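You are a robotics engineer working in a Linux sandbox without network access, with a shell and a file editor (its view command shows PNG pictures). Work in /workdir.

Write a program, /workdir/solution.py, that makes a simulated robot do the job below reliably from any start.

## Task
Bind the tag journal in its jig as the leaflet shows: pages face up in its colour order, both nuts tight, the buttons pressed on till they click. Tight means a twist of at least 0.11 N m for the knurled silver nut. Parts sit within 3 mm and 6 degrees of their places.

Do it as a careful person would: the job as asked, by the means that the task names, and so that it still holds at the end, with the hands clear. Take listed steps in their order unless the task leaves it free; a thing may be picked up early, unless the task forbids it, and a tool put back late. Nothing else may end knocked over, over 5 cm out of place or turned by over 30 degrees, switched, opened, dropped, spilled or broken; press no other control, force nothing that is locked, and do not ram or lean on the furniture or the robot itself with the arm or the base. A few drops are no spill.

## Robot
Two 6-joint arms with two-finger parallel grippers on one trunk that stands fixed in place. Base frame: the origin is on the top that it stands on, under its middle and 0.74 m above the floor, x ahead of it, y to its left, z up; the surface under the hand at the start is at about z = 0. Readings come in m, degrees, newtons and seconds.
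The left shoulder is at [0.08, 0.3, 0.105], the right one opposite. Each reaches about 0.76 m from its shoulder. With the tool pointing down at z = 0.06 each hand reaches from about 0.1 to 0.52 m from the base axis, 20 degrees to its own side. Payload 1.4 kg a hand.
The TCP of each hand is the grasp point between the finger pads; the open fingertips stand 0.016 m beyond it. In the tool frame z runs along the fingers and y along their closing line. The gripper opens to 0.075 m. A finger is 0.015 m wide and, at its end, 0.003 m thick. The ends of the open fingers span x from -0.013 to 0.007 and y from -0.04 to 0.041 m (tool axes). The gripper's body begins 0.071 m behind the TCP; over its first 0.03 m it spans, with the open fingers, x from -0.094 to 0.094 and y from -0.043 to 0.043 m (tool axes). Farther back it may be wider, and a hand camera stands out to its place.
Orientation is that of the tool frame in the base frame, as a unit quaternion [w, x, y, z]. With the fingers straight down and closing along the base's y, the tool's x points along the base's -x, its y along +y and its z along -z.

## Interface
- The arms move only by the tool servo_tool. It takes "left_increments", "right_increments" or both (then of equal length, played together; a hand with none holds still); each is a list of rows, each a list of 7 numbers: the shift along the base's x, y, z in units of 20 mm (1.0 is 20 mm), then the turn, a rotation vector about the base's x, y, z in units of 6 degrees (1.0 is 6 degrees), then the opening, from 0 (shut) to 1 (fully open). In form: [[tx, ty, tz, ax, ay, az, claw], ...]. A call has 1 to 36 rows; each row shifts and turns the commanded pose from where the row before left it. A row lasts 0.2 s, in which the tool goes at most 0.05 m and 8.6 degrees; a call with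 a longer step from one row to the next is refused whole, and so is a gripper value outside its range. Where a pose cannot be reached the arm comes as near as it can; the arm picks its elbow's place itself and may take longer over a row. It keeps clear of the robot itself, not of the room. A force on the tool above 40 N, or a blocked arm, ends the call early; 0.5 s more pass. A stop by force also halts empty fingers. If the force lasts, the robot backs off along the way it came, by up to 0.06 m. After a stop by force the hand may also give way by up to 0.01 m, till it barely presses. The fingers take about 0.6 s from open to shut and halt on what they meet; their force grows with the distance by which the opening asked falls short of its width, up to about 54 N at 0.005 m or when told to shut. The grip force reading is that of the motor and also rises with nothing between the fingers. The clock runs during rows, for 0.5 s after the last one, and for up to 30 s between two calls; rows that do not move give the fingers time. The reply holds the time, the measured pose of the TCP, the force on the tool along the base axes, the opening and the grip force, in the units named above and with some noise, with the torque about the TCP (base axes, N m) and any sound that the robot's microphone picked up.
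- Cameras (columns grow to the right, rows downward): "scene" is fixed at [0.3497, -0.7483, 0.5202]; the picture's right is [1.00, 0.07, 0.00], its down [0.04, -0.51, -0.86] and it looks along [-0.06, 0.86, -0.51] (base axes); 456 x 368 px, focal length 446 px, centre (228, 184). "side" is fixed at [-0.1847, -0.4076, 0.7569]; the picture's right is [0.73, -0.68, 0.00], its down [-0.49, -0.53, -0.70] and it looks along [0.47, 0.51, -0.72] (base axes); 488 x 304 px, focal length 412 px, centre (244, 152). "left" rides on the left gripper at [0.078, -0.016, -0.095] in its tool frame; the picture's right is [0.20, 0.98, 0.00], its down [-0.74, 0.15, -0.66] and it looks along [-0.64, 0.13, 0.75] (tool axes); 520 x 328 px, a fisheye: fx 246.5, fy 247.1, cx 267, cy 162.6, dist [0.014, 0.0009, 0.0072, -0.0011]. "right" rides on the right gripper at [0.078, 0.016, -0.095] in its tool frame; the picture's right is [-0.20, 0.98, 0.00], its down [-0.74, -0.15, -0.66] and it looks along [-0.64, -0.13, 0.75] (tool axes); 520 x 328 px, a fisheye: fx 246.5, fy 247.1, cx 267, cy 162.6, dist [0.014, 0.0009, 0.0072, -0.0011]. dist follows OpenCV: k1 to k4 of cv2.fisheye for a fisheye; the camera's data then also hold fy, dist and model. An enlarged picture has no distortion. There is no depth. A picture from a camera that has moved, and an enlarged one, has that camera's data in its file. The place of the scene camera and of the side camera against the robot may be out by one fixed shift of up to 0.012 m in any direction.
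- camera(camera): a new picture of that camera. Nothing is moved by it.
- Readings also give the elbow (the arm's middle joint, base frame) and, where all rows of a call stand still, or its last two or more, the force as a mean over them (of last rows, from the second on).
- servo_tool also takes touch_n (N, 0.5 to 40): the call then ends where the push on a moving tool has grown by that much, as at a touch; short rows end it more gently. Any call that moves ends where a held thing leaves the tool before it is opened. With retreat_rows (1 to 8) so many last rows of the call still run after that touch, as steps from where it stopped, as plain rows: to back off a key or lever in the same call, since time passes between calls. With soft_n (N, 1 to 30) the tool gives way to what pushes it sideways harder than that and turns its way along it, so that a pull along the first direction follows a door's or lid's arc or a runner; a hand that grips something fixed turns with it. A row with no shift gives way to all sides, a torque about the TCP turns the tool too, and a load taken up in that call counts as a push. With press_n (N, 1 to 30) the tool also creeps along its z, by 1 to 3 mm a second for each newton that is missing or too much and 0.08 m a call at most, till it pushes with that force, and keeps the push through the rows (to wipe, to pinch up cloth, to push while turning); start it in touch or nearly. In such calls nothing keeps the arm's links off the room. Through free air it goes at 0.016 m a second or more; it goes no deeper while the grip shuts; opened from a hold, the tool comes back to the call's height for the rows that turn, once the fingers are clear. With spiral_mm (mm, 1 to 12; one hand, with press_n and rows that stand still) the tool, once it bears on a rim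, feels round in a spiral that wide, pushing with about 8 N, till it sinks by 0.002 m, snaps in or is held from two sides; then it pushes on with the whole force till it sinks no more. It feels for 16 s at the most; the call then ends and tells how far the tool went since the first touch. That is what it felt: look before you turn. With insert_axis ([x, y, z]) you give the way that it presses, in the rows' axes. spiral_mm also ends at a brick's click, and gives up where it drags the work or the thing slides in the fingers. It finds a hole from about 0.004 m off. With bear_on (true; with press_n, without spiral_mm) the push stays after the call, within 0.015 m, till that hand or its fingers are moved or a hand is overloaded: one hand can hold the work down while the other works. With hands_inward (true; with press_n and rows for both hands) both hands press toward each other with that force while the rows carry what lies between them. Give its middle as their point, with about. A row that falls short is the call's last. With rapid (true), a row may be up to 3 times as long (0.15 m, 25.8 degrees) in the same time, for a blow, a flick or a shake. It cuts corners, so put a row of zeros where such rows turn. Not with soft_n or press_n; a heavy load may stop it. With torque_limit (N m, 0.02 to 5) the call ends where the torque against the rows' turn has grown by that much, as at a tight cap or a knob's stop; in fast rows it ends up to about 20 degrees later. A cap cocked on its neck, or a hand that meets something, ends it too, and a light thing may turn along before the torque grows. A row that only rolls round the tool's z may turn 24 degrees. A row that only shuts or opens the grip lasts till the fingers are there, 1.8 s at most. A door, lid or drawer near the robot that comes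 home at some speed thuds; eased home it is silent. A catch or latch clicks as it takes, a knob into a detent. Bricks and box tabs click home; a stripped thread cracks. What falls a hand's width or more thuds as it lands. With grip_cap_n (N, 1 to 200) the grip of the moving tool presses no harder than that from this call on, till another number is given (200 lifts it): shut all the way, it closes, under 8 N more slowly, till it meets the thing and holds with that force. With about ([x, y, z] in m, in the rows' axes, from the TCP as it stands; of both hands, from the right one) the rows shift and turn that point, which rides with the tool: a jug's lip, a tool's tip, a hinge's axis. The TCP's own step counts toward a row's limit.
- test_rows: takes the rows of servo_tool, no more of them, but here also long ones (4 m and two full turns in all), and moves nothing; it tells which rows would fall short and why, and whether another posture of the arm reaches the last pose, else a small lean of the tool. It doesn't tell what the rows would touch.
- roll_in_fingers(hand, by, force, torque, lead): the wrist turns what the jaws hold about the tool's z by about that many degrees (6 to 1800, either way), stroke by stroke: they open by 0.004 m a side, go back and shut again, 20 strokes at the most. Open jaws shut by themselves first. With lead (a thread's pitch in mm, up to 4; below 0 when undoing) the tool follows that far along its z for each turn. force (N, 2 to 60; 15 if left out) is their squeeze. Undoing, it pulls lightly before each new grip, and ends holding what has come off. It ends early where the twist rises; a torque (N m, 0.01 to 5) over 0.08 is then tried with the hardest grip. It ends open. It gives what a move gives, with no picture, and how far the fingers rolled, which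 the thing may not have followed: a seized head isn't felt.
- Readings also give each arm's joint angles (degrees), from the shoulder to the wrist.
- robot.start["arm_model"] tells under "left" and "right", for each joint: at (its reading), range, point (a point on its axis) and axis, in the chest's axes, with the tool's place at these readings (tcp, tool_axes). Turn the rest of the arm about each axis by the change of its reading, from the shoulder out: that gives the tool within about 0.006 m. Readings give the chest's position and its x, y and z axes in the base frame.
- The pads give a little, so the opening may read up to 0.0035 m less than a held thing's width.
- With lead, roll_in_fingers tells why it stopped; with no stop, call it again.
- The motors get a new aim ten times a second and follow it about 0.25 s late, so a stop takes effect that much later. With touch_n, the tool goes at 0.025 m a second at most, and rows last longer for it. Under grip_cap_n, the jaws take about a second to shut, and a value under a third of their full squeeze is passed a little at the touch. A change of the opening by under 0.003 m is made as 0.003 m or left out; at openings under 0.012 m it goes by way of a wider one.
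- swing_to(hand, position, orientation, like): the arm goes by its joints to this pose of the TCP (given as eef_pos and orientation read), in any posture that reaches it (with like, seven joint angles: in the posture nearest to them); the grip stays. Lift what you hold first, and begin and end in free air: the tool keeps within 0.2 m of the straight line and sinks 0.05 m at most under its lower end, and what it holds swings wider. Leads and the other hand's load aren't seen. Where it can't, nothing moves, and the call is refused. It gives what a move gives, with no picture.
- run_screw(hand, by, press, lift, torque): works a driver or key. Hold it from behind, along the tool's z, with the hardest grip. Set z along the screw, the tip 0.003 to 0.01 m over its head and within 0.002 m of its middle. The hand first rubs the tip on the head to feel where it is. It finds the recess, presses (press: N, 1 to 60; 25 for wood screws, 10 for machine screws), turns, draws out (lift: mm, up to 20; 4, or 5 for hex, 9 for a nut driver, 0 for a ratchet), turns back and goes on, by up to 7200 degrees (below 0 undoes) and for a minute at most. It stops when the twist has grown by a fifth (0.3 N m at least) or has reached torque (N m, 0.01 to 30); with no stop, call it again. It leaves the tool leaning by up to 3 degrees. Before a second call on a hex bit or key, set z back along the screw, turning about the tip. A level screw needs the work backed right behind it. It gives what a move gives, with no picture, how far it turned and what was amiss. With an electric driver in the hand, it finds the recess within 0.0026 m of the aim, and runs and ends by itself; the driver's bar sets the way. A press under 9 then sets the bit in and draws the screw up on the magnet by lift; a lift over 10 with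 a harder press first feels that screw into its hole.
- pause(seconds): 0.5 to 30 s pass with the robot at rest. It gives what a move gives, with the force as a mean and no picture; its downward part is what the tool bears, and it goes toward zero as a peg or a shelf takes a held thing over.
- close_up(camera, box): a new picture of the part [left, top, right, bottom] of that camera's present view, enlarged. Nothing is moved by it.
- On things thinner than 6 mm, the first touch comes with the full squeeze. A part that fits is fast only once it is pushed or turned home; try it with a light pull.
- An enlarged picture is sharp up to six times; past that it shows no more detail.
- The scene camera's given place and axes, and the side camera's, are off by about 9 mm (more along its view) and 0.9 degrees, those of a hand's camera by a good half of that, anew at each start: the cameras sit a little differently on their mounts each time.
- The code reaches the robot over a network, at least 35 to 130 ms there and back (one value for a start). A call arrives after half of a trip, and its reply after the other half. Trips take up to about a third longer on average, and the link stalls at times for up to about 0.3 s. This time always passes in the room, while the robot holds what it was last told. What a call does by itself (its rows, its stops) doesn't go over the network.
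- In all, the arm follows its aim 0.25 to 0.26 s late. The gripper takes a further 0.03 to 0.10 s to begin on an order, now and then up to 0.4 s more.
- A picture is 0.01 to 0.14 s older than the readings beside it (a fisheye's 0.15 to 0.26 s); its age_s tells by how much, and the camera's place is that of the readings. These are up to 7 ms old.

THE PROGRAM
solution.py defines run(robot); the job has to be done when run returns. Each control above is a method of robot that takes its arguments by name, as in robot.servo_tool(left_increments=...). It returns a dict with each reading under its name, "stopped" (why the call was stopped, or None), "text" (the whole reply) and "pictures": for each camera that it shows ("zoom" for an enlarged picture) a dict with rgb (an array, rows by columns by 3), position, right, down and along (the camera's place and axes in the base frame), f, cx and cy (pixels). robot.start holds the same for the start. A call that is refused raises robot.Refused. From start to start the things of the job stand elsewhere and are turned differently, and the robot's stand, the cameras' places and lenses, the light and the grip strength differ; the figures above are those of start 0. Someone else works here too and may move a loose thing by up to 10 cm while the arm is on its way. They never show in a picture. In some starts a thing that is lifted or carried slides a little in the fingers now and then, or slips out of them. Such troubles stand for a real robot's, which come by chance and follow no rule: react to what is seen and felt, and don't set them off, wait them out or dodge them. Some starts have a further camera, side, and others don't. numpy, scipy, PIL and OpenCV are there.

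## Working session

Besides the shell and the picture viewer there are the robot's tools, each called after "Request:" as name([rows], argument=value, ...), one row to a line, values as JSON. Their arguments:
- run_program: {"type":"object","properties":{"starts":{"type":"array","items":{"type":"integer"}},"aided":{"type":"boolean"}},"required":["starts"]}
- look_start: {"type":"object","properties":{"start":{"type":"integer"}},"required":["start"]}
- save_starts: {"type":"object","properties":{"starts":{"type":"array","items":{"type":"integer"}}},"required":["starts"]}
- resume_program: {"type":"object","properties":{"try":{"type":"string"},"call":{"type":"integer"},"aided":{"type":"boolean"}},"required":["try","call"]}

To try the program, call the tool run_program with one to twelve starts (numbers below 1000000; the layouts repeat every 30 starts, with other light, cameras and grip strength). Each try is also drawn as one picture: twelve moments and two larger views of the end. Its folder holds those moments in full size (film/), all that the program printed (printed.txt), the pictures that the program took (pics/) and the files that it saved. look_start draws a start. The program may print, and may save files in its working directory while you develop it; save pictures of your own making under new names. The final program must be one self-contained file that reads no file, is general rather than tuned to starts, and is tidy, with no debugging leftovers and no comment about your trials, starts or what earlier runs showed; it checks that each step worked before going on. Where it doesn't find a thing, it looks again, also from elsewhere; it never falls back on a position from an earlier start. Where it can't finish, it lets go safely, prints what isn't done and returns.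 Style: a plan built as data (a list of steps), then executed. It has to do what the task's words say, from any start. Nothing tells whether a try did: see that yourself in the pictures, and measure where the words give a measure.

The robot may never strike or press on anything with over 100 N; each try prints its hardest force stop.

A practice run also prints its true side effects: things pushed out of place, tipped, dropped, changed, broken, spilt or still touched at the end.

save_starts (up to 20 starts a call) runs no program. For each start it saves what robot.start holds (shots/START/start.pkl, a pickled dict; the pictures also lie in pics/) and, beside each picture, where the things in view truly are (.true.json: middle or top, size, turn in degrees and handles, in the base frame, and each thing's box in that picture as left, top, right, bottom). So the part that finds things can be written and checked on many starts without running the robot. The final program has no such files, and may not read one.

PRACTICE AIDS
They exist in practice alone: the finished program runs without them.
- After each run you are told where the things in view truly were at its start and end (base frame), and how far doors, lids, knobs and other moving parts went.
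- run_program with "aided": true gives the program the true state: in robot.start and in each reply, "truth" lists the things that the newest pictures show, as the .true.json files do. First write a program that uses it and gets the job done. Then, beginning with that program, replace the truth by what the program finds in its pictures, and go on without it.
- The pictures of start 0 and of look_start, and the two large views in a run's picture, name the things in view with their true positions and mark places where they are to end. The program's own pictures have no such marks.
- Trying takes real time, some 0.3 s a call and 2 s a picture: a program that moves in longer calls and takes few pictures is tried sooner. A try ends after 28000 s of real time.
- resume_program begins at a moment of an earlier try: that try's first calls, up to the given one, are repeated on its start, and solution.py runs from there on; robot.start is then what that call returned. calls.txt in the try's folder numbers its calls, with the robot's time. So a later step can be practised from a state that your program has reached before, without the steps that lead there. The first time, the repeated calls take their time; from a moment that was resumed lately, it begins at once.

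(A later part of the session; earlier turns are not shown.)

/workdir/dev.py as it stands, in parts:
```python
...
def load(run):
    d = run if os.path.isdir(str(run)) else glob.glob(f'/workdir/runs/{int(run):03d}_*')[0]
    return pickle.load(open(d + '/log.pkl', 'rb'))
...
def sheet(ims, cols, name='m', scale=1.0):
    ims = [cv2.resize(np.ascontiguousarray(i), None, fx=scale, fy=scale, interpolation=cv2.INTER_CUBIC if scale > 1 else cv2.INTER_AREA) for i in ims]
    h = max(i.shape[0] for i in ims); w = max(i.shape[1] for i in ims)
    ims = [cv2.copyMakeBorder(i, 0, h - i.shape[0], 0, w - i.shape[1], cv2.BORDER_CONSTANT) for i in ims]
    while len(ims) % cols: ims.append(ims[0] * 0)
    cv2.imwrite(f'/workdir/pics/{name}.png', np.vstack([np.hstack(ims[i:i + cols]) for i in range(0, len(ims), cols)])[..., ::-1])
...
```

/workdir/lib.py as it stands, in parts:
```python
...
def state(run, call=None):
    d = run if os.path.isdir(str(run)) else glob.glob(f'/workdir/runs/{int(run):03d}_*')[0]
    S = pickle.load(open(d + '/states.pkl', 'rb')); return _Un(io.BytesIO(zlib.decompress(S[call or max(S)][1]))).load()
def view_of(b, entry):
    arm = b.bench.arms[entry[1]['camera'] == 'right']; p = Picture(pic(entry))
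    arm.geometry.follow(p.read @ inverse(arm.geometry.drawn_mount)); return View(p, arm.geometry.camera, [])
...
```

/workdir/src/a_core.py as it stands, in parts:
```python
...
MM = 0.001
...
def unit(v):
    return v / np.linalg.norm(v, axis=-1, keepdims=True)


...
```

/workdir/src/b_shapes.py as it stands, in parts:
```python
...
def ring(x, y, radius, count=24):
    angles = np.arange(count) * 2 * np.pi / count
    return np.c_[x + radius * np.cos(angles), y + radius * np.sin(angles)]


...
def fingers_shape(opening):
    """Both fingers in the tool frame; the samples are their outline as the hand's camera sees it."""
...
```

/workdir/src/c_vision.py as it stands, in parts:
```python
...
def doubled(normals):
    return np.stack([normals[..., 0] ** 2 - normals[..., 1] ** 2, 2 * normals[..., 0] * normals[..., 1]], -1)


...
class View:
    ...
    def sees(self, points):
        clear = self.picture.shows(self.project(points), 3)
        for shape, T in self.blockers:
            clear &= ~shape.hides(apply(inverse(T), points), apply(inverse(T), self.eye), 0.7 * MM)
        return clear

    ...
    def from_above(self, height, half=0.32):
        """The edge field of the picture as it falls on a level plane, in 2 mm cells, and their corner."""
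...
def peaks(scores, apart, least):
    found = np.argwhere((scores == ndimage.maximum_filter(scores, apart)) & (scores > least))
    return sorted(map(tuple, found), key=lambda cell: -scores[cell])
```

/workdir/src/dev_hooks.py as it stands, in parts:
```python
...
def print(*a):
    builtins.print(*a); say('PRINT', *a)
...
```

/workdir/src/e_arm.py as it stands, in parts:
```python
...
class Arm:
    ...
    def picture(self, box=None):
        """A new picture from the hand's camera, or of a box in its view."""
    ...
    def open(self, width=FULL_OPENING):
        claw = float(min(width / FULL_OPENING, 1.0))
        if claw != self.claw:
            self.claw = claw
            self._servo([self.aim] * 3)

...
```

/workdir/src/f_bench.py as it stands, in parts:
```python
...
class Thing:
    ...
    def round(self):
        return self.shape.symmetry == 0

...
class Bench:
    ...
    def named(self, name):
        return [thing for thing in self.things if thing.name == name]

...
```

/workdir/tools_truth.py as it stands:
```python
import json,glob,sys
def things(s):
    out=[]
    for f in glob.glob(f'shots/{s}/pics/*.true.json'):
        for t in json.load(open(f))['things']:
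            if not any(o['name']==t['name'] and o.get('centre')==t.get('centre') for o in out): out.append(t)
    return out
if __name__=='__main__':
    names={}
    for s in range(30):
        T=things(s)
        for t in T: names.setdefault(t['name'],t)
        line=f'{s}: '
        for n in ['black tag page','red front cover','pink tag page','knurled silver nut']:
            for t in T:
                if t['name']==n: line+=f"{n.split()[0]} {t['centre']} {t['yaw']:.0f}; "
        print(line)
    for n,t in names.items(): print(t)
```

View /workdir/runs/029_start105/film.png

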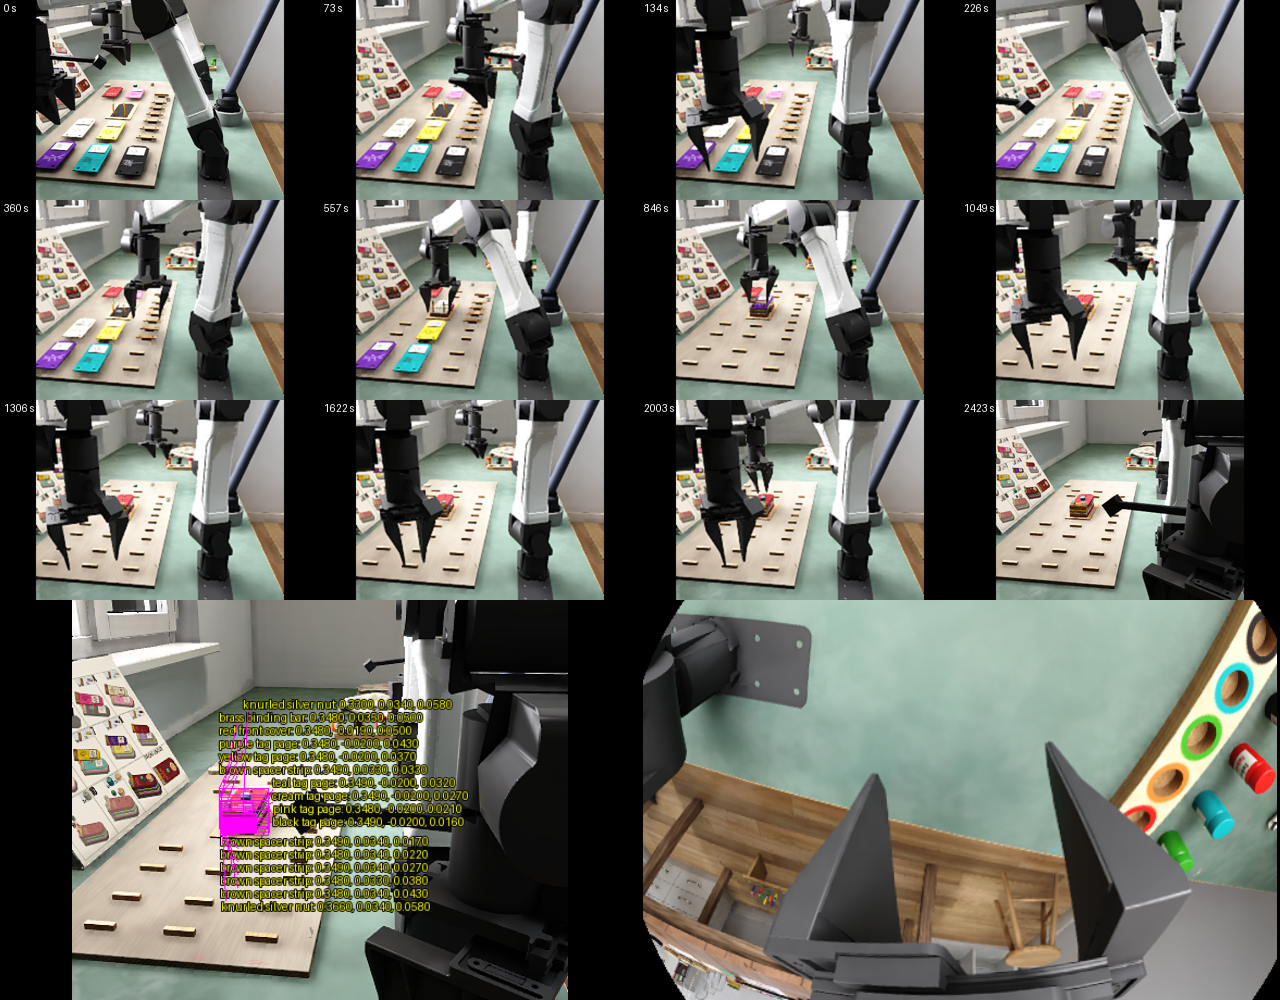

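```bash
cd /workdir && ./tr.py 029:102 176..241 -w 175 | grep -v -E "wide|obs . (jig|posts)" | head -75; ./tr.py 029:105 30..75 -g "identify|servo" -w 120; ./show.py 029:105 31 40 45 48 51 18 -c 3 -best
```

```text
[176] obs r pink page True q95 sh0.50 chi0 [-0.0 -0.0 0.1 -0.0 0.0 0.0] at [-24.6 -0.3 14.1] T[-4,-6,0] y-90 t0
[177] servo r 5 tool [351.6 -37.7 78.1] lag [0.2 -0.7 1.0] F [4 4 1] Mz 0.0 op 55.1 22.2
[178] servo r 5 tool [350.9 -37.3 76.6] lag [-0.3 -0.7 1.9] F [3 3 2] Mz 0.02 op 55.1 21.6
[179] servo r 5 tool [351.1 -37.6 75.0] lag [-0.4 -1.0 2.8] F [5 5 4] Mz -0.05 op 55.1 21.9
[180] servo r 5 tool [350.7 -37.0 72.7] lag [-0.8 -0.7 3.0] F [3 2 4] Mz -0.02 op 55.1 22.0
[181] servo r 5 tool [350.6 -37.1 70.6] lag [-1.3 -0.8 3.4] F [-1 -2 2] Mz -0.03 op 55.1 21.4
[181] SINKS pink page True from [-0.1 -0.4 2.9] to [-0.7 0.0 -6.2]
[182] servo r 3 tool [350.5 -36.0 65.1] lag [-0.7 1.0 3.7] F [5 4 7] Mz -0.01 op 55.1 22.7
[183] servo r 4 tool [350.6 -36.2 71.9] lag [-0.7 0.9 0.1] F [-3 -3 -2] Mz 0.02 op 55.1 22.5
[184] servo r 3 tool [350.5 -36.3 65.0] lag [-0.7 0.7 3.7] F [3 3 6] Mz -0.03 op 55.1 22.2
[185] servo r 4 tool [351.2 -36.0 72.9] lag [-0.0 1.0 1.1] F [-2 -3 -1] Mz -0.01 op 55.1 22.4
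[186] servo r 3 tool [351.8 -37.1 65.1] lag [-0.1 -0.1 3.8] F [-3 -2 3] Mz 0.05 op 55.1 22.7
[187] servo r 4 tool [352.4 -36.7 73.6] lag [1.1 0.3 1.8] F [-3 -2 -2] Mz -0.03 op 55.1 22.6
[188] servo r 3 tool [351.2 -36.6 65.1] lag [0.6 0.4 3.8] F [3 4 6] Mz -0.02 op 55.1 22.5
[189] servo r 4 tool [352.8 -36.5 72.8] lag [1.5 0.5 1.0] F [-5 -4 -2] Mz 0.0 op 55.1 22.2
[190] servo r 3 tool [351.2 -36.5 64.8] lag [-0.1 -0.1 3.5] F [2 2 7] Mz -0.01 op 55.1 22.0
[191] servo r 4 tool [350.1 -37.0 70.0] lag [-1.1 -0.0 -1.8] F [-2 -2 -2] Mz -0.01 op 55.1 22.4
[192] servo r 3 tool [350.6 -38.3 64.9] lag [-0.7 -0.7 3.6] F [3 4 8] Mz -0.01 op 55.1 21.9
[193] servo r 4 tool [350.5 -37.2 72.6] lag [-0.8 -0.2 0.8] F [-4 -4 -2] Mz -0.06 op 55.1 21.9
[194] servo r 3 tool [351.8 -37.6 65.0] lag [-0.1 -1.2 3.7] F [3 4 8] Mz -0.04 op 55.1 22.4
[195] servo r 4 tool [351.0 -38.1 70.2] lag [-0.3 -1.1 -1.6] F [-2 -2 -2] Mz 0.0 op 55.1 22.6
[196] servo r 3 tool [350.6 -38.3 64.9] lag [-0.0 -0.7 3.6] F [4 5 9] Mz -0.06 op 55.1 22.8
[197] servo r 4 tool [351.3 -36.9 72.5] lag [0.0 0.1 0.7] F [-4 -4 -2] Mz -0.03 op 55.1 22.2
[198] servo r 3 tool [351.4 -37.2 65.0] lag [-0.4 0.3 3.7] F [3 4 7] Mz -0.04 op 55.1 22.2
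[199] servo r 4 tool [351.2 -36.0 72.3] lag [-0.0 1.0 0.5] F [-5 -4 -2] Mz 0.0 op 55.1 22.7
[200] servo r 3 tool [350.3 -37.8 65.1] lag [-0.4 -1.5 3.8] F [4 4 7] Mz -0.1 op 55.1 22.7
[201] servo r 4 tool [351.0 -37.7 72.7] lag [-0.2 -0.7 0.9] F [-4 -4 -1] Mz -0.02 op 55.1 22.4
[202] servo r 3 tool [350.9 -37.9 64.9] lag [0.8 -2.1 3.6] F [3 4 8] Mz -0.04 op 55.1 21.9
[203] servo r 4 tool [351.3 -37.7 69.9] lag [-0.0 -0.7 -1.9] F [-1 -1 -2] Mz -0.02 op 55.1 22.8
[204] servo r 3 tool [351.4 -38.1 64.9] lag [-1.1 0.1 3.6] F [3 4 9] Mz -0.03 op 55.1 22.1
[205] servo r 4 tool [351.5 -36.9 72.5] lag [0.3 0.1 0.7] F [-4 -4 -2] Mz -0.01 op 55.1 22.5
[206] servo r 3 tool [350.2 -38.1 64.7] lag [0.1 0.0 3.4] F [4 4 9] Mz -0.04 op 55.1 22.6
[207] servo r 9 tool [349.0 -40.6 55.4] lag [-2.2 -3.7 20.1] F [-1 3 34] Mz 0.02 op 55.1 22.2
[208] servo r 3 tool [350.4 -36.4 38.6] lag [-0.9 0.5 3.4] F [-1 0 6] Mz 0.0 op 66.1 0.1
[209] servo r 7 tool [351.2 -35.0 62.8] lag [0.9 1.4 -0.7] F [-3 -3 -2] Mz 0.01 op 66.1 0.0
[210] obs r pink page True q65/66/53 sh0.71 chi13/5/8 [4.0 0.2 1.3 0.1 0.6 -0.5] at [353.8 -12.3 18.5] T[-2,-16,0] y-91 t0
[210] SEATED pink page [1.9 -0.0 0.3 -0.0 0.5 -0.4]
[210] STATE 210 (4, 'thread the pink page on the posts')
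[210] STEP thread the spacer on the posts
[211] servo r 34 tool [269.7 -458.9 127.8] lag [-0.8 1.9 2.4] F [3 -1 2] Mz -0.05 op 66.1 0.1
[211] WAY spacer [235.6 76.4 18.6] [0.0 0.0 57.0] left cost 27 z [0.0 -5.0 -56.8] x [-0.0 1.0] op 74 
[212] servo l 34 tool [234.5 77.5 86.1] lag [-1.1 0.9 -0.8] F [0 0 2] Mz 0.02 op 66.4 0.1
[213] servo l 3 tool [234.1 77.8 85.8] lag [-1.1 0.7 -0.7] F [0 -1 2] Mz 0.03 op 74.3 0.1
[215] obs l spacer True q100 sh1.00 chi1 [0.0 0.1 0.2 -0.3 0.1 0.0] at [235.8 76.4 17.2] L T[-3,-2,0] y-90 t0
[216] servo l 10 tool [235.9 76.1 45.0] lag [0.0 -0.5 1.9] F [0 -1 2] Mz -0.01 op 74.3 0.1
[217] obs l spacer True q100 sh1.00 chi0 [0.1 -0.3 -0.0 -0.2 0.0 -0.1] at [235.7 76.3 17.1] L T[-3,-2,0] y-90 t0
[218] servo l 8 tool [235.5 77.2 32.9] lag [-0.3 0.6 -1.1] F [1 -2 0] Mz 0.03 op 74.3 0.1
[219] obs l spacer True q100 sh1.00 chi1 [0.3 -0.0 0.1 -0.1 0.1 0.0] at [235.9 76.3 17.2] L T[-3,-2,0] y-90 t0
[220] servo l 4 tool [236.3 77.1 32.1] lag [0.5 0.4 0.2] F [0 0 1] Mz 0.07 op 74.3 0.1
[221] servo l 5 25 tool [236.7 76.4 31.0] lag [0.5 -0.5 -1.0] F [0 0 0] Mz 0.01 op 55.4 20.7
[222] servo l 7 tool [236.9 75.6 58.7] lag [0.1 -0.7 -0.3] F [0 0 -2] Mz 0.0 op 55.4 21.8
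[223] obs l spacer True q98 sh0.87 chi0 [0.9 -0.0 -0.3 0.0 -0.0 -0.1] at [1.3 0.1 14.1] T[-3,-2,0] y-90 t0
[224] servo l 18 tool [352.7 -42.7 91.0] lag [0.9 -0.2 -0.1] F [-6 6 -3] Mz 0.05 op 55.4 21.1
[225] obs l spacer True q93 sh0.87 chi0 [0.0 -0.1 -0.1 0.1 -0.0 0.0] at [1.3 0.1 14.2] T[-5,-4,1] y-90 t1
[226] servo l 8 tool [351.4 -12.6 84.1] lag [-0.1 -0.4 -1.9] F [5 -6 2] Mz 0.0 op 55.4 21.0
[227] obs l spacer True q95 sh0.87 chi0 [0.0 -0.1 -0.1 0.0 0.0 -0.0] at [1.3 0.1 14.3] T[-5,-5,0] y-90 t1
[228] servo l 5 tool [351.6 -12.0 81.5] lag [0.4 0.3 -0.6] F [4 -5 2] Mz 0.06 op 55.4 21.1
[229] obs l spacer True q97 sh0.87 chi0 [-0.0 0.0 0.0 0.0 0.0 -0.0] at [1.3 0.0 14.3] T[-4,-4,0] y-90 t1
[230] servo l 4 tool [351.7 -12.5 79.4] lag [0.4 -0.3 -0.7] F [4 -5 1] Mz 0.0 op 55.4 21.5
[231] obs l spacer True q97 sh0.87 chi0 [-0.0 0.0 0.0 0.0 0.0 -0.0] at [1.3 0.1 14.3] T[-4,-4,-1] y-90 t0
[232] servo l 5 tool [351.0 -12.2 76.9] lag [-0.3 -0.1 -0.2] F [4 -5 2] Mz 0.01 op 55.4 20.8
[233] servo l 5 tool [351.3 -11.9 76.1] lag [-0.1 0.2 1.5] F [-2 1 -1] Mz 0.03 op 55.4 20.9
[234] servo l 5 tool [350.7 -11.9 73.0] lag [-0.8 0.5 0.9] F [3 -4 1] Mz -0.07 op 55.4 20.9
[234] SINKS spacer True from [0.6 -0.1 2.4] to [-0.6 0.4 -4.0]
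[235] servo l 3 tool [350.3 -11.7 67.7] lag [-0.9 0.6 6.2] F [3 -4 10] Mz -0.06 op 55.4 21.4
[236] servo l 4 tool [351.1 -13.4 74.0] lag [-0.1 -1.1 2.0] F [-5 5 -3] Mz -0.04 op 55.4 21.0
[237] servo l 3 tool [351.1 -12.4 64.7] lag [-0.1 -0.1 3.2] F [0 0 2] Mz 0.02 op 55.4 20.7
[238] servo l 8 tool [351.7 -11.8 38.9] lag [0.4 0.5 0.5] F [1 -2 2] Mz 0.0 op 55.4 21.7
[239] servo l 3 tool [352.4 -12.8 38.8] lag [1.1 -0.5 0.4] F [-4 4 -1] Mz 0.0 op 66.4 0.0
[240] servo l 7 tool [353.2 -13.2 64.7] lag [0.8 -0.4 0.9] F [-2 2 -2] Mz -0.01 op 66.4 0.1
[241] obs l spacer True q63/47/57 sh0.74 chi3/3/1 [0.2 1.3 -0.8 -0.5 0.2 -0.2] at [351.5 -11.4 20.3] T[-3,-5,0] y-90 t13
[241] SEATED spacer [0.2 0.7 -0.5 -0.4 0.1 -0.1]
[241] STATE 241 (5, 'thread the spacer on the posts')
[241] STEP thread the cream page on the posts
[241] WAY cream page [436.6 99.3 18.0] [-1.1 -0.4 57.0] left cost 35 z [1.2 -4.6 -56.8] x [-0.0 1.0] op 74 
[30] identify None [183.9 371.3 6.5] [0.68, 0.66, 0.66] 
[31] servo l 10 tool [269.9 458.2 124.9] lag [0.0 -1.8 -0.0] F [0 1 0] Mz -0.07 op 74.9 0.1
[32] servo r 15 tool [299.9 -239.8 119.9] lag [-0.1 0.2 -0.1] F [-3 -1 -1] Mz 0.05 op 74.9 0.0
[34] identify pink page [338.1 -146.0 15.3] [0.93, 0.92] T[-1,5,1] y-90 t0
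[35] identify red cover [433.4 -144.8 12.4] [0.93, 0.93] T[-1,4,6] y-90 t0
[36] identify brass bar [232.8 -184.3 14.6] [0.9, 0.9, 0.9] T[0,6,-1] y-90 t0
[37] identify teal button [364.4 -308.7 6.5] [0.97, 0.97, 0.96] 
[38] servo r 14 tool [301.4 -109.3 120.1] lag [1.4 0.7 0.1] F [-4 -4 -2] Mz 0.03 op 74.9 0.0
[40] identify spacer [232.2 -99.1 15.6] [1.0, 1.0] T[0,0,0] y-90 t0
[41] identify nut [200.8 -137.5 6.5] [0.89, 0.88, 0.27] T[1,0,3] y-107 t0
[42] servo r 12 tool [271.1 7.9 121.3] lag [1.1 -2.1 1.3] F [-3 -5 -2] Mz 0.06 op 74.9 0.0
[44] servo r 18 tool [170.5 -128.3 118.7] lag [0.5 1.6 -1.3] F [0 1 0] Mz 0.03 op 74.9 0.0
[46] servo r 29 tool [298.6 -370.7 120.0] lag [-1.3 -0.8 0.0] F [0 1 -1] Mz -0.01 op 74.9 0.0
[48] identify None [294.6 -332.1 7.0] [0.42, 0.42, 0.39] 
[49] servo r 19 tool [300.2 -419.2 120.2] lag [0.3 0.7 0.1] F [-4 2 -2] Mz 0.06 op 74.9 0.1
[51] identify None [293.7 -330.6 7.0] [0.42, 0.39, 0.38] 
[52] servo r 17 tool [279.4 -521.0 120.8] lag [-0.5 -1.1 0.8] F [-2 3 -1] Mz 0.03 op 74.9 0.0
[54] servo r 14 tool [399.2 -519.2 121.5] lag [-0.8 0.8 1.5] F [-5 3 -3] Mz -0.05 op 74.9 0.0
[56] identify None [262.3 -678.6 7.0] [0.72, 0.65, 0.49] 
[57] servo r 14 tool [400.4 -401.2 118.9] lag [0.4 -1.2 -1.1] F [1 -1 -1] Mz 0.03 op 74.9 0.1
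[59] servo r 31 tool [400.1 -280.4 119.2] lag [0.1 -0.4 -0.8] F [4 1 1] Mz -0.02 op 74.9 0.0
[61] identify None [291.5 -332.4 7.0] [0.36, 0.35, 0.34] 
[62] servo r 14 tool [400.4 -158.5 121.1] lag [0.5 1.5 1.1] F [-5 -3 -2] Mz 0.04 op 74.9 0.1
[64] servo r 16 tool [400.3 -80.9 121.1] lag [0.2 -1.0 1.2] F [-6 -4 -2] Mz 0.01 op 74.9 0.1
[66] servo r 14 tool [240.8 -219.6 118.7] lag [0.7 0.4 -1.4] F [2 1 1] Mz 0.02 op 74.9 0.1
[68] servo r 30 tool [79.3 -160.0 120.4] lag [-0.6 0.2 0.5] F [0 1 1] Mz -0.02 op 74.9 0.0
[70] servo r 14 tool [82.1 -161.2 119.5] lag [2.0 -1.4 -0.5] F [-1 -1 -1] Mz 0.03 op 74.9 0.1
[72] identify None [163.1 -289.8 7.0] [0.66, 0.62, 0.57] 
[73] servo r 31 tool [240.1 -518.6 119.1] lag [-0.1 1.5 -0.9] F [-3 3 -2] Mz -0.06 op 74.9 0.0
[75] servo r 19 tool [79.4 -519.9 120.7] lag [-0.5 0.1 0.7] F [2 -2 2] Mz 0.02 op 74.9 0.1
```

```bash
cd /workdir && ./tr.py 029:102 133..176 -w 175 | grep -v -E "obs . (jig|posts)|wide . (fingers|spacer|jig|red|brass|yellow|cream)" | head -45; ./show.py 029:102 147 156 176 210 225 241 -c 3 -best
```

```text
[133] servo l 34 tool [267.3 461.3 124.1] lag [-2.1 1.2 -0.6] F [3 2 1] Mz 0.05 op 66.4 0.0
[133] WAY pink page [344.0 -240.1 19.1] [-0.7 0.8 57.0] right cost 24 z [0.7 4.2 -56.8] x [0.0 -1.0] op 74 
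[134] servo r 23 tool [342.5 -187.3 86.8] lag [-0.9 -0.7 1.3] F [0 0 1] Mz 0.0 op 75.1 0.1
[135] servo r 3 tool [342.5 -187.3 86.7] lag [-0.5 -0.4 0.5] F [-1 0 1] Mz 0.01 op 75.1 0.1
[137] obs r pink page True q100 sh0.63 chi8 [-0.2 -0.7 1.1 0.7 0.6 0.1] at [343.3 -187.1 16.7] L T[-6,-4,1] y-90 t0
[138] servo r 10 tool [341.4 -187.9 45.8] lag [-1.8 -0.5 1.1] F [-1 0 2] Mz -0.02 op 75.1 0.1
[139] obs r pink page True q100 sh0.69 chi1 [-0.3 -0.5 0.3 0.1 0.2 0.1] at [343.3 -187.2 16.8] L T[-6,-4,1] y-90 t0
[140] servo r 9 tool [343.2 -187.2 34.4] lag [-0.1 0.2 0.9] F [0 0 2] Mz 0.01 op 75.1 0.1
[141] obs r pink page True q100 sh0.70 chi1 [0.0 -0.5 0.2 0.0 0.1 -0.0] at [343.2 -187.4 16.8] L T[-6,-4,1] y-90 t0
[142] servo r 5 tool [342.7 -187.4 32.1] lag [-0.5 0.1 0.6] F [0 0 2] Mz -0.04 op 75.1 0.0
[143] servo r 5 25 tool [342.5 -187.8 30.8] lag [-0.5 -0.2 -1.0] F [0 1 0] Mz 0.01 op 55.4 21.3
[144] TROUBLE in _servo the pink page slipped out of the fingers
[144] PRINT thread the pink page on the posts: the pink page slipped out of the fingers
[145] servo l 7 tool [266.2 461.2 123.8] lag [-1.3 0.1 -0.3] F [3 1 1] Mz 0.0 op 66.4 0.1
[146] servo r 3 tool [341.7 -187.6 53.4] lag [0.0 -0.1 0.0] F [0 0 0] Mz 0.0 op 39.1 0.0
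[147] servo r 10 tool [340.8 -186.6 97.7] lag [-0.8 1.1 -0.8] F [2 0 -1] Mz 0.01 op 39.1 0.0
[148] servo r 7 tool [340.8 -186.6 97.8] lag [-0.0 0.0 -0.7] F [1 0 -1] Mz 0.02 op 39.1 0.1
[149] servo r 3 tool [341.1 -186.4 98.1] lag [0.3 0.2 -0.1] F [0 0 -2] Mz -0.02 op 75.1 0.0
[151] identify None [440.9 -183.9 14.4] [0.84, 0.75, 0.59] 
[152] identify None [431.2 -192.0 28.3] [0.79, 0.7, 0.67] 
[153] identify None [342.4 -157.6 18.2] [0.69, 0.54, 0.52] 
[154] servo r 17 tool [305.1 -247.7 120.8] lag [1.3 0.9 0.8] F [0 0 -1] Mz 0.04 op 75.1 0.1
[156] obs r pink page True q93 sh0.92 chi0 [-0.0 0.0 0.0 0.0 -0.0 0.0] at [343.0 -186.3 17.0] L T[-6,-4,0] y-89 t0
[156] identify pink page [343.2 -186.5 16.8] [0.93, 0.93] T[-6,-4,0] y-89 t0
[156] WAY pink page [344.1 -239.8 19.6] [-0.1 0.0 57.0] right cost 44 z [0.1 -0.0 -57.0] x [0.0 -1.0] op 74 
[157] servo r 17 tool [344.6 -210.1 87.9] lag [1.2 0.4 1.4] F [0 0 2] Mz -0.08 op 75.1 0.0
[158] servo r 3 tool [344.5 -210.1 87.8] lag [0.5 0.2 0.6] F [0 0 2] Mz -0.07 op 75.1 0.0
[160] obs r pink page True q100 sh0.77 chi1 [-0.2 -0.1 0.2 -0.1 0.1 0.0] at [343.0 -186.3 17.0] L T[-6,-4,0] y-89 t0
[161] servo r 10 tool [342.6 -211.1 45.1] lag [-1.0 -0.7 0.4] F [1 0 2] Mz -0.05 op 75.1 0.0
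[162] obs r pink page True q98 sh0.83 chi1 [-0.0 0.4 0.1 -0.1 0.0 0.1] at [343.0 -186.2 17.1] L T[-6,-4,0] y-89 t0
[163] servo r 8 tool [341.7 -211.1 33.2] lag [-1.9 -0.9 -0.5] F [1 0 2] Mz -0.07 op 75.1 0.2
[164] obs r pink page True q96 sh0.85 chi0 [0.2 -0.1 0.0 0.0 0.0 0.0] at [343.0 -186.3 17.1] L T[-6,-4,0] y-89 t0
[165] servo r 5 tool [342.2 -211.3 31.8] lag [-1.5 -1.0 0.1] F [0 0 2] Mz -0.03 op 75.1 0.0
[166] servo r 5 25 tool [343.9 -211.5 31.4] lag [1.0 -0.7 -0.3] F [-1 0 0] Mz 0.01 op 55.1 21.4
[167] servo r 7 tool [344.1 -211.8 57.0] lag [0.2 -0.3 -2.4] F [0 0 -2] Mz -0.03 op 55.1 22.3
[168] obs r pink page True q93 sh0.76 chi1 [0.5 -0.6 0.3 0.1 -0.1 0.3] at [-24.8 -0.3 14.2] T[-6,-4,0] y-89 t0
[169] servo r 16 tool [352.8 -88.8 94.3] lag [1.0 -1.5 3.5] F [0 0 1] Mz 0.04 op 55.1 21.7
[170] obs r pink page True q99 sh0.31 chi0 [0.0 -0.2 0.0 0.1 -0.0 -0.0] at [-24.7 -0.3 14.2] T[-4,-4,0] y-90 t0
[171] servo r 11 tool [352.8 -35.0 85.0] lag [1.7 1.9 -1.0] F [-3 -4 -1] Mz 0.04 op 55.1 21.6
[172] obs r pink page True q99 sh0.50 chi0 [0.0 -0.1 0.0 -0.1 -0.0 -0.0] at [-24.6 -0.3 14.2] T[-3,-5,1] y-90 t0
[173] servo r 7 tool [351.3 -37.5 79.2] lag [0.1 -0.4 -2.6] F [5 4 1] Mz 0.04 op 55.1 22.0
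[174] obs r pink page True q94 sh0.50 chi0 [-0.1 -0.1 0.1 -0.1 0.0 0.0] at [-24.7 -0.3 14.1] T[-4,-6,0] y-90 t0
[175] servo r 3 tool [351.3 -37.5 79.6] lag [-0.0 -0.4 -0.1] F [4 4 1] Mz 0.04 op 55.1 21.6
[176] obs r pink page True q95 sh0.50 chi0 [-0.0 -0.0 0.1 -0.0 0.0 0.0] at [-24.6 -0.3 14.1] T[-4,-6,0] y-90 t0
```

View /workdir/pics/m.png

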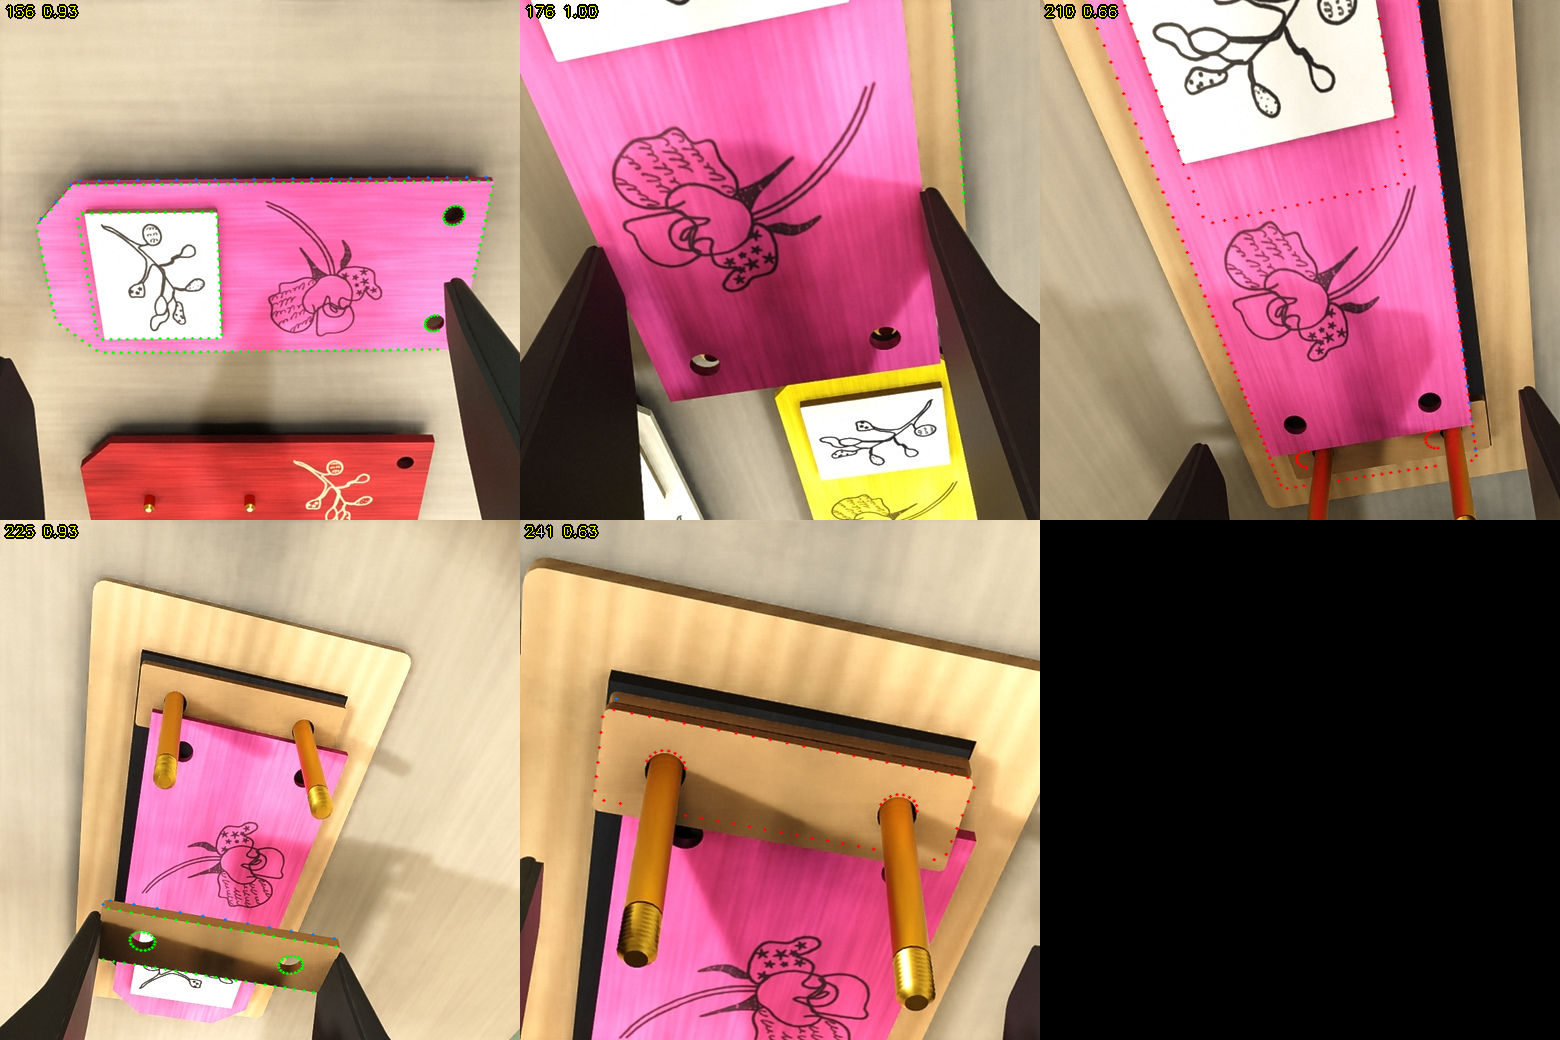

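```bash
cd /workdir && for s in 96 102 100; do ./tr.py 029:$s -g 'PRINT|STEP (set|run|tight|press)' -w 110; done; ./show.py 029:105 33 47 50 53 58 18 -c 3 -best
```

```text
[527] STEP set on the first nut
[559] STEP run the first nut down
[640] STEP set on the second nut
[668] STEP tighten the second nut
[684] PRINT tighten the second nut: the fingers did not close on the nut
[767] STEP tighten the first nut
[790] STEP press on the teal button
[823] STEP press on the cream button
[861] PRINT The journal is bound.
[144] PRINT thread the pink page on the posts: the pink page slipped out of the fingers
[564] STEP set on the first nut
[594] STEP run the first nut down
[674] STEP set on the second nut
[714] STEP tighten the second nut
[1250] STEP tighten the first nut
[1277] PRINT tighten the first nut: the fingers did not close on the nut
[1297] STEP press on the teal button
[1339] STEP press on the cream button
[1375] PRINT The journal is bound.
[105] PRINT thread the black page on the posts: the black page is not seen in its place
[528] STEP set on the first nut
[555] STEP run the first nut down
[636] STEP set on the second nut
[663] STEP tighten the second nut
[764] STEP tighten the first nut
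[780] STEP press on the teal button
[817] STEP press on the cream button
[852] PRINT The journal is bound.
```

View /workdir/pics/m.png

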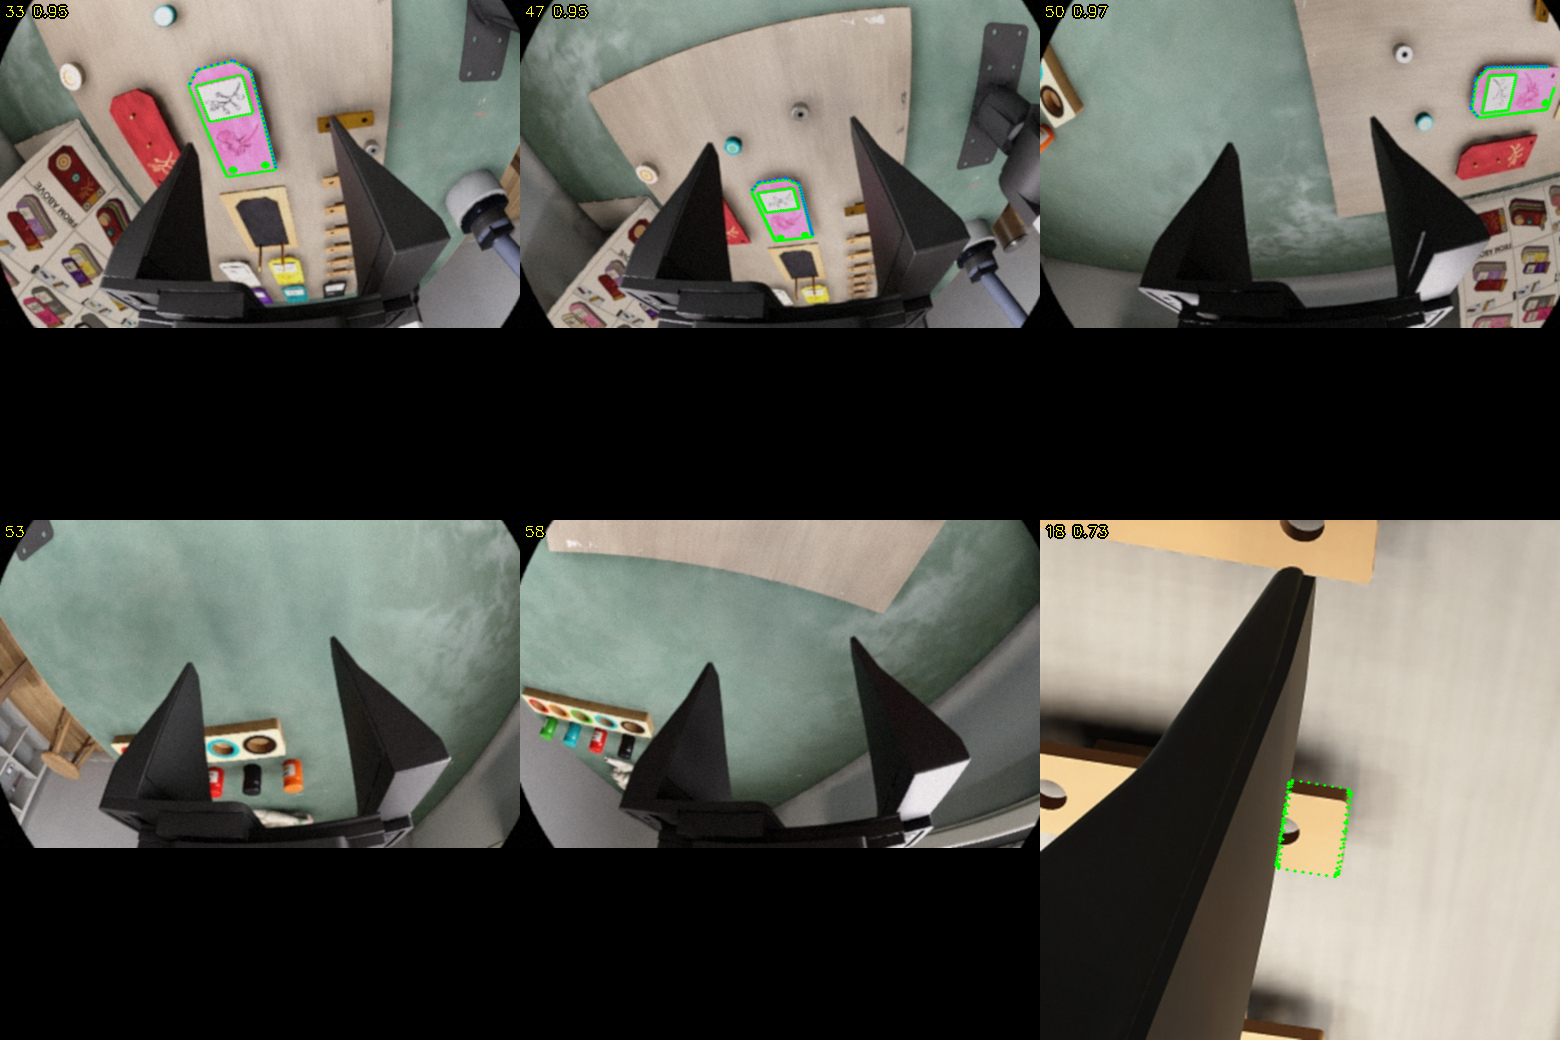

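```bash
cd /workdir && cat > off45.py <<'E'
from lib import *
d='runs/029_start105'; L=load(d); S=pickle.load(open(d+'/states.pkl','rb')); b=state(d,min(S)); ims=[]
for i in (33,47,60,63,67):
    e=L[i]; arm=b.bench.arms[1]; v=view_of(b,e); v.blockers=[(fingers_shape(.075),arm.tool)]
    field,corner=v.from_above(.012); strength=np.linalg.norm(field,axis=2)
    mixed=(cv2.GaussianBlur(strength**2,(0,0),3)-np.linalg.norm(cv2.GaussianBlur(field*strength[...,None],(0,0),3),axis=2))
    print(i,[(tuple((corner/MM+2*np.array([c,r])).round().astype(int).tolist()),round(float(mixed[r,c]),2)) for r,c in peaks(mixed,11,.15) if corner[1]+2*MM*r<-.26 and corner[0]+2*MM*c<.55])
    ims.append(cv2.resize(v.picture.rgb,(507,320))); ims.append(cv2.cvtColor(np.uint8((mixed*500).clip(0,255))[::-1],cv2.COLOR_GRAY2RGB))
sheet(ims,4)
E
python3 off45.py; python3 off33.py runs/029_start102 | tail -40 | cut -c1-170
```

```text
33 [((365, -303), 0.35), ((503, -307), 0.22), ((479, -293), 0.2)]
47 [((369, -310), 0.55), ((295, -332), 0.46), ((25, -274), 0.44), ((3, -274), 0.42), ((491, -292), 0.26), ((95, -394), 0.25), ((501, -278), 0.25), ((191, -412), 0.22), ((93, -354), 0.2), ((49, -352), 0.19), ((193, -290), 0.16)]
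60 [((366, -308), 0.65), ((292, -334), 0.46), ((494, -288), 0.23), ((192, -410), 0.2), ((100, -348), 0.19), ((192, -290), 0.15)]
63 []
67 [((286, -332), 0.44), ((364, -302), 0.41), ((486, -282), 0.3), ((480, -302), 0.3), ((188, -406), 0.23), ((500, -316), 0.2), ((190, -288), 0.18), ((526, -308), 0.18)]Traceback (most recent call last):
  File "/workdir/off33.py", line 3, in <module>
    for d in sorted(glob.glob(f'runs/{int(sys.argv[1]):03d}_start*')):
                                      ~~~^^^^^^^^^^^^^
ValueError: invalid literal for int() with base 10: 'runs/029_start102'
```

View /workdir/pics/m.png

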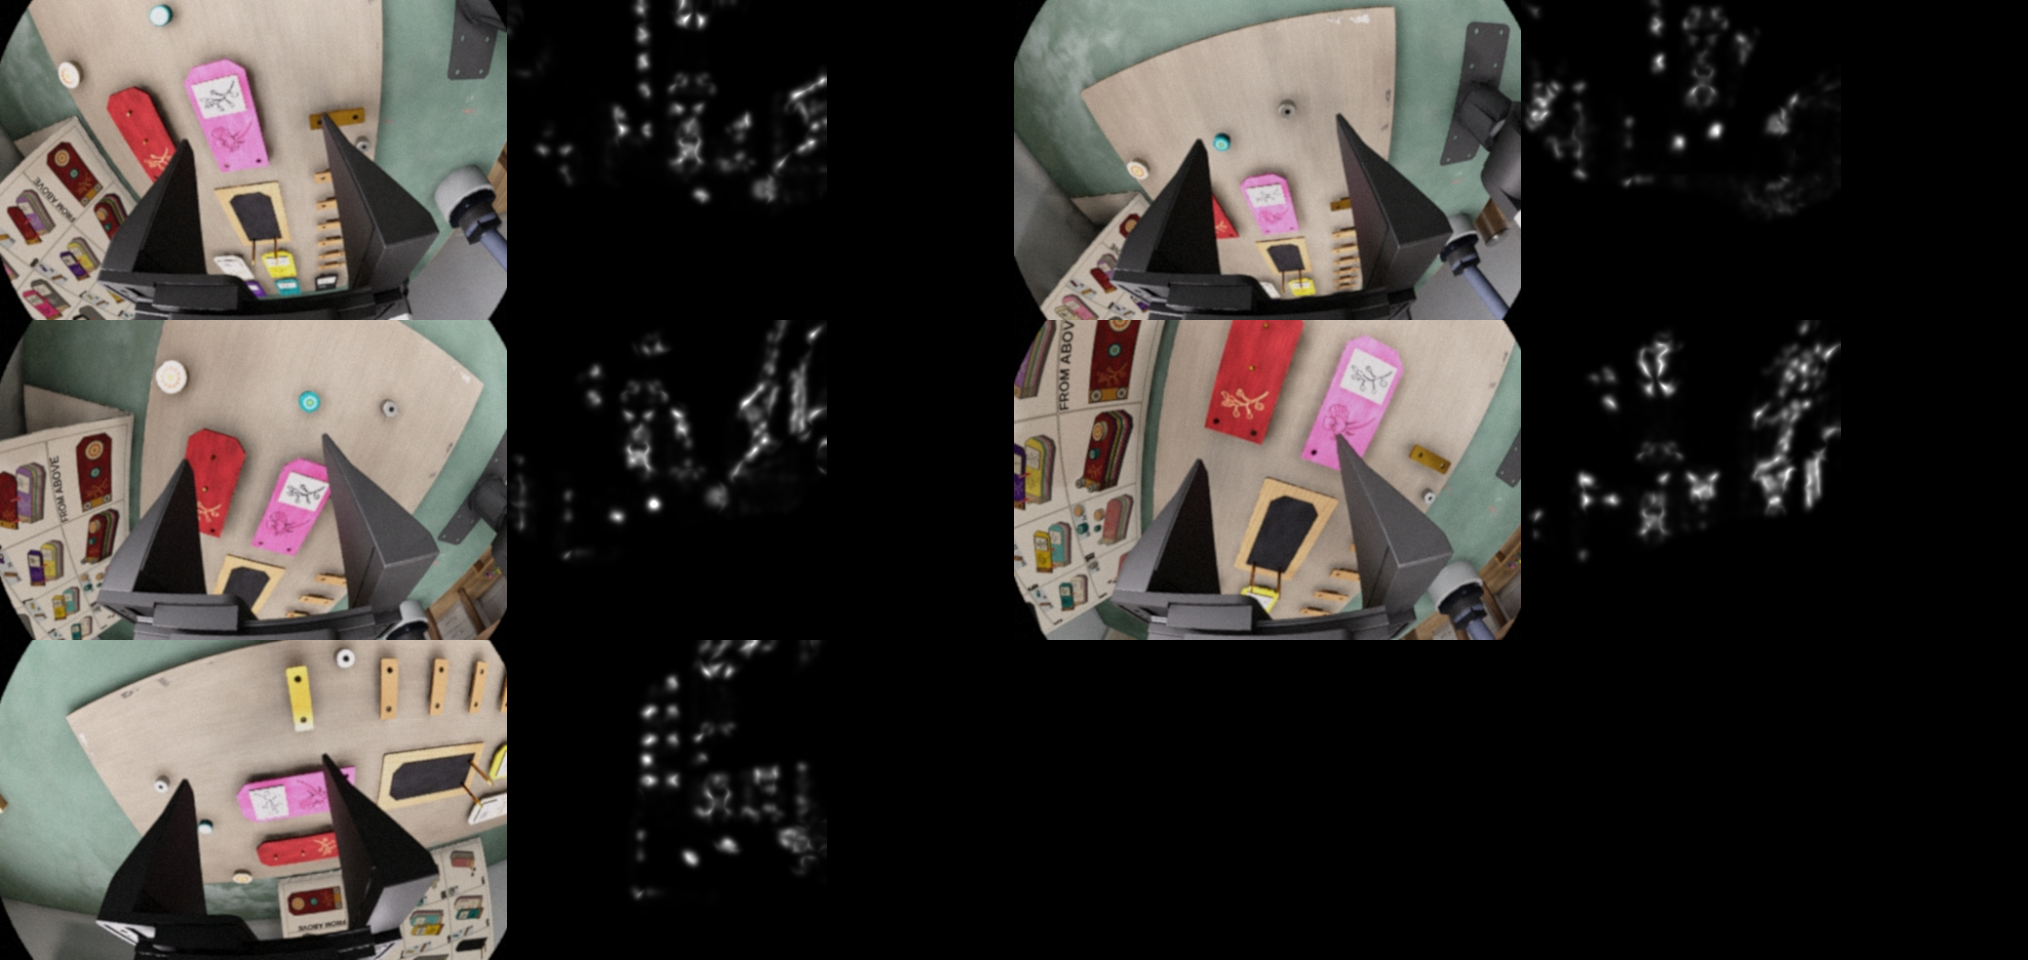

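```bash
cd /workdir && cat > off45.py <<'E'
from lib import *
offsets = np.dstack(np.meshgrid(*[np.arange(-18.0, 19, 2)] * 2))
rim = np.exp(-0.5 * ((np.linalg.norm(offsets, axis=2) - 15) / 1.2) ** 2)
stencil = doubled(unit(offsets + 1e-9)) * (rim / rim.sum())[..., None]
for d in sorted(glob.glob('runs/029_*')):
  L=load(d); S=pickle.load(open(d+'/states.pkl','rb')); b=state(d,min(S))
  c=b.bench.named('cream button'); c=c[0].middle if c else np.array([.492,-.29,.014]); out=[]; others=[]
  for i,e in enumerate(L[:min(S)]):
    if e[0]!='camera' or e[1]['camera']!='right': continue
    arm=b.bench.arms[1]; v=view_of(b,e); v.blockers=[(fingers_shape(.075),arm.tool)]
    if np.linalg.norm(c-v.eye)>.3 or not v.sees(c+np.c_[ring(0,0,.016,8),np.zeros(8)]).all(): continue
    field,corner=v.from_above(.012); strength=np.linalg.norm(field,axis=2)
    mixed=(cv2.GaussianBlur(strength**2,(0,0),3)-np.linalg.norm(cv2.GaussianBlur(field*strength[...,None],(0,0),3),axis=2))
    ringed=sum(cv2.filter2D(field[...,k],-1,stencil[...,k]) for k in (0,1))
    x,y=((c[:2]-corner)/.002).round().astype(int); w=np.s_[y-6:y+7,x-6:x+7]
    out.append(f'{mixed[w].max()*100:.0f}/{ringed[w].max()*100:.0f}'); ringed[w]=0; others.append(f'{ringed.max()*100:.0f}')
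  print(d[-3:],*out,'| other',*others)
E
python3 off45.py; cat off33.py
```

```text
100 50/53 60/66 41/57 | other 38 50 47
101 60/92 | other 43
102 44/85 47/85 56/86 | other 51 46 19
103 43/81 | other 41
105 22/87 23/85 | other 49 57
106 61/73 | other 46
107 40/85 27/83 35/78 57/88 | other 36 34 37 33
t91 54/87 49/76 | other 31 68
t95 59/88 58/77 | other 44 47
t96 47/75 42/89 45/82 | other 88 81 57
t97 48/81 53/80 29/82 53/84 | other 39 44 47 34
t98 54/82 62/84 | other 46 39
# per-stroke true rotation of the nut
import pickle,numpy as np,sys,glob
for d in sorted(glob.glob(f'runs/{int(sys.argv[1]):03d}_start*')):
    L=pickle.load(open(d+'/log.pkl','rb')); out=[]; pend=None; yaw=None; lastpos=None
    tool=None
    for i,(n,k,r) in enumerate(L):
        if n=='servo_tool' and 'refused' not in r:
            side='left' if 'left_increments' in k else 'right'; tool=np.array(r[side+'_eef_pos'])
            if 'torque_limit' in k:
                rows=np.array(k[side+'_increments'])
                if r['stopped']: 
                    import re; m=int(re.search(r'row (\d+)',r['stopped'])[1]); rows=rows[:m]
                if pend is None: pend=[i,0,'',0,0]
                pend[1]+=rows[:,5].sum()*6; pend[2]+='S' if r['stopped'] else ''; pend[3]=max(pend[3],r[side+'_moment'][2]); pend[4]=r[side+'_opening']*1000
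        if n=='close_up':
            nuts=[t for t in r.get('truth',[]) if 'nut' in t['name'] and t['centre'][2]>.04]
            if nuts:
                cur={round(t['centre'][0]/.036-.0):t['yaw'] for t in nuts}
                cur={int(t['centre'][0]>np.mean([x['centre'][0] for x in r['truth'] if 'brass' in x['name']] or [0])):t['yaw'] for t in nuts}
                if pend and yaw:
                    dy=[(yaw[j]-cur[j]+30)%360-30 for j in cur if j in yaw]
                    out.append(f"{pend[0]}:{-pend[1]:.0f}{pend[2]}>{max(dy,key=abs):.0f}({pend[3]:.2f})"); pend=None
                yaw={**(yaw or {}),**cur}
    print(d,' '.join(out))
```

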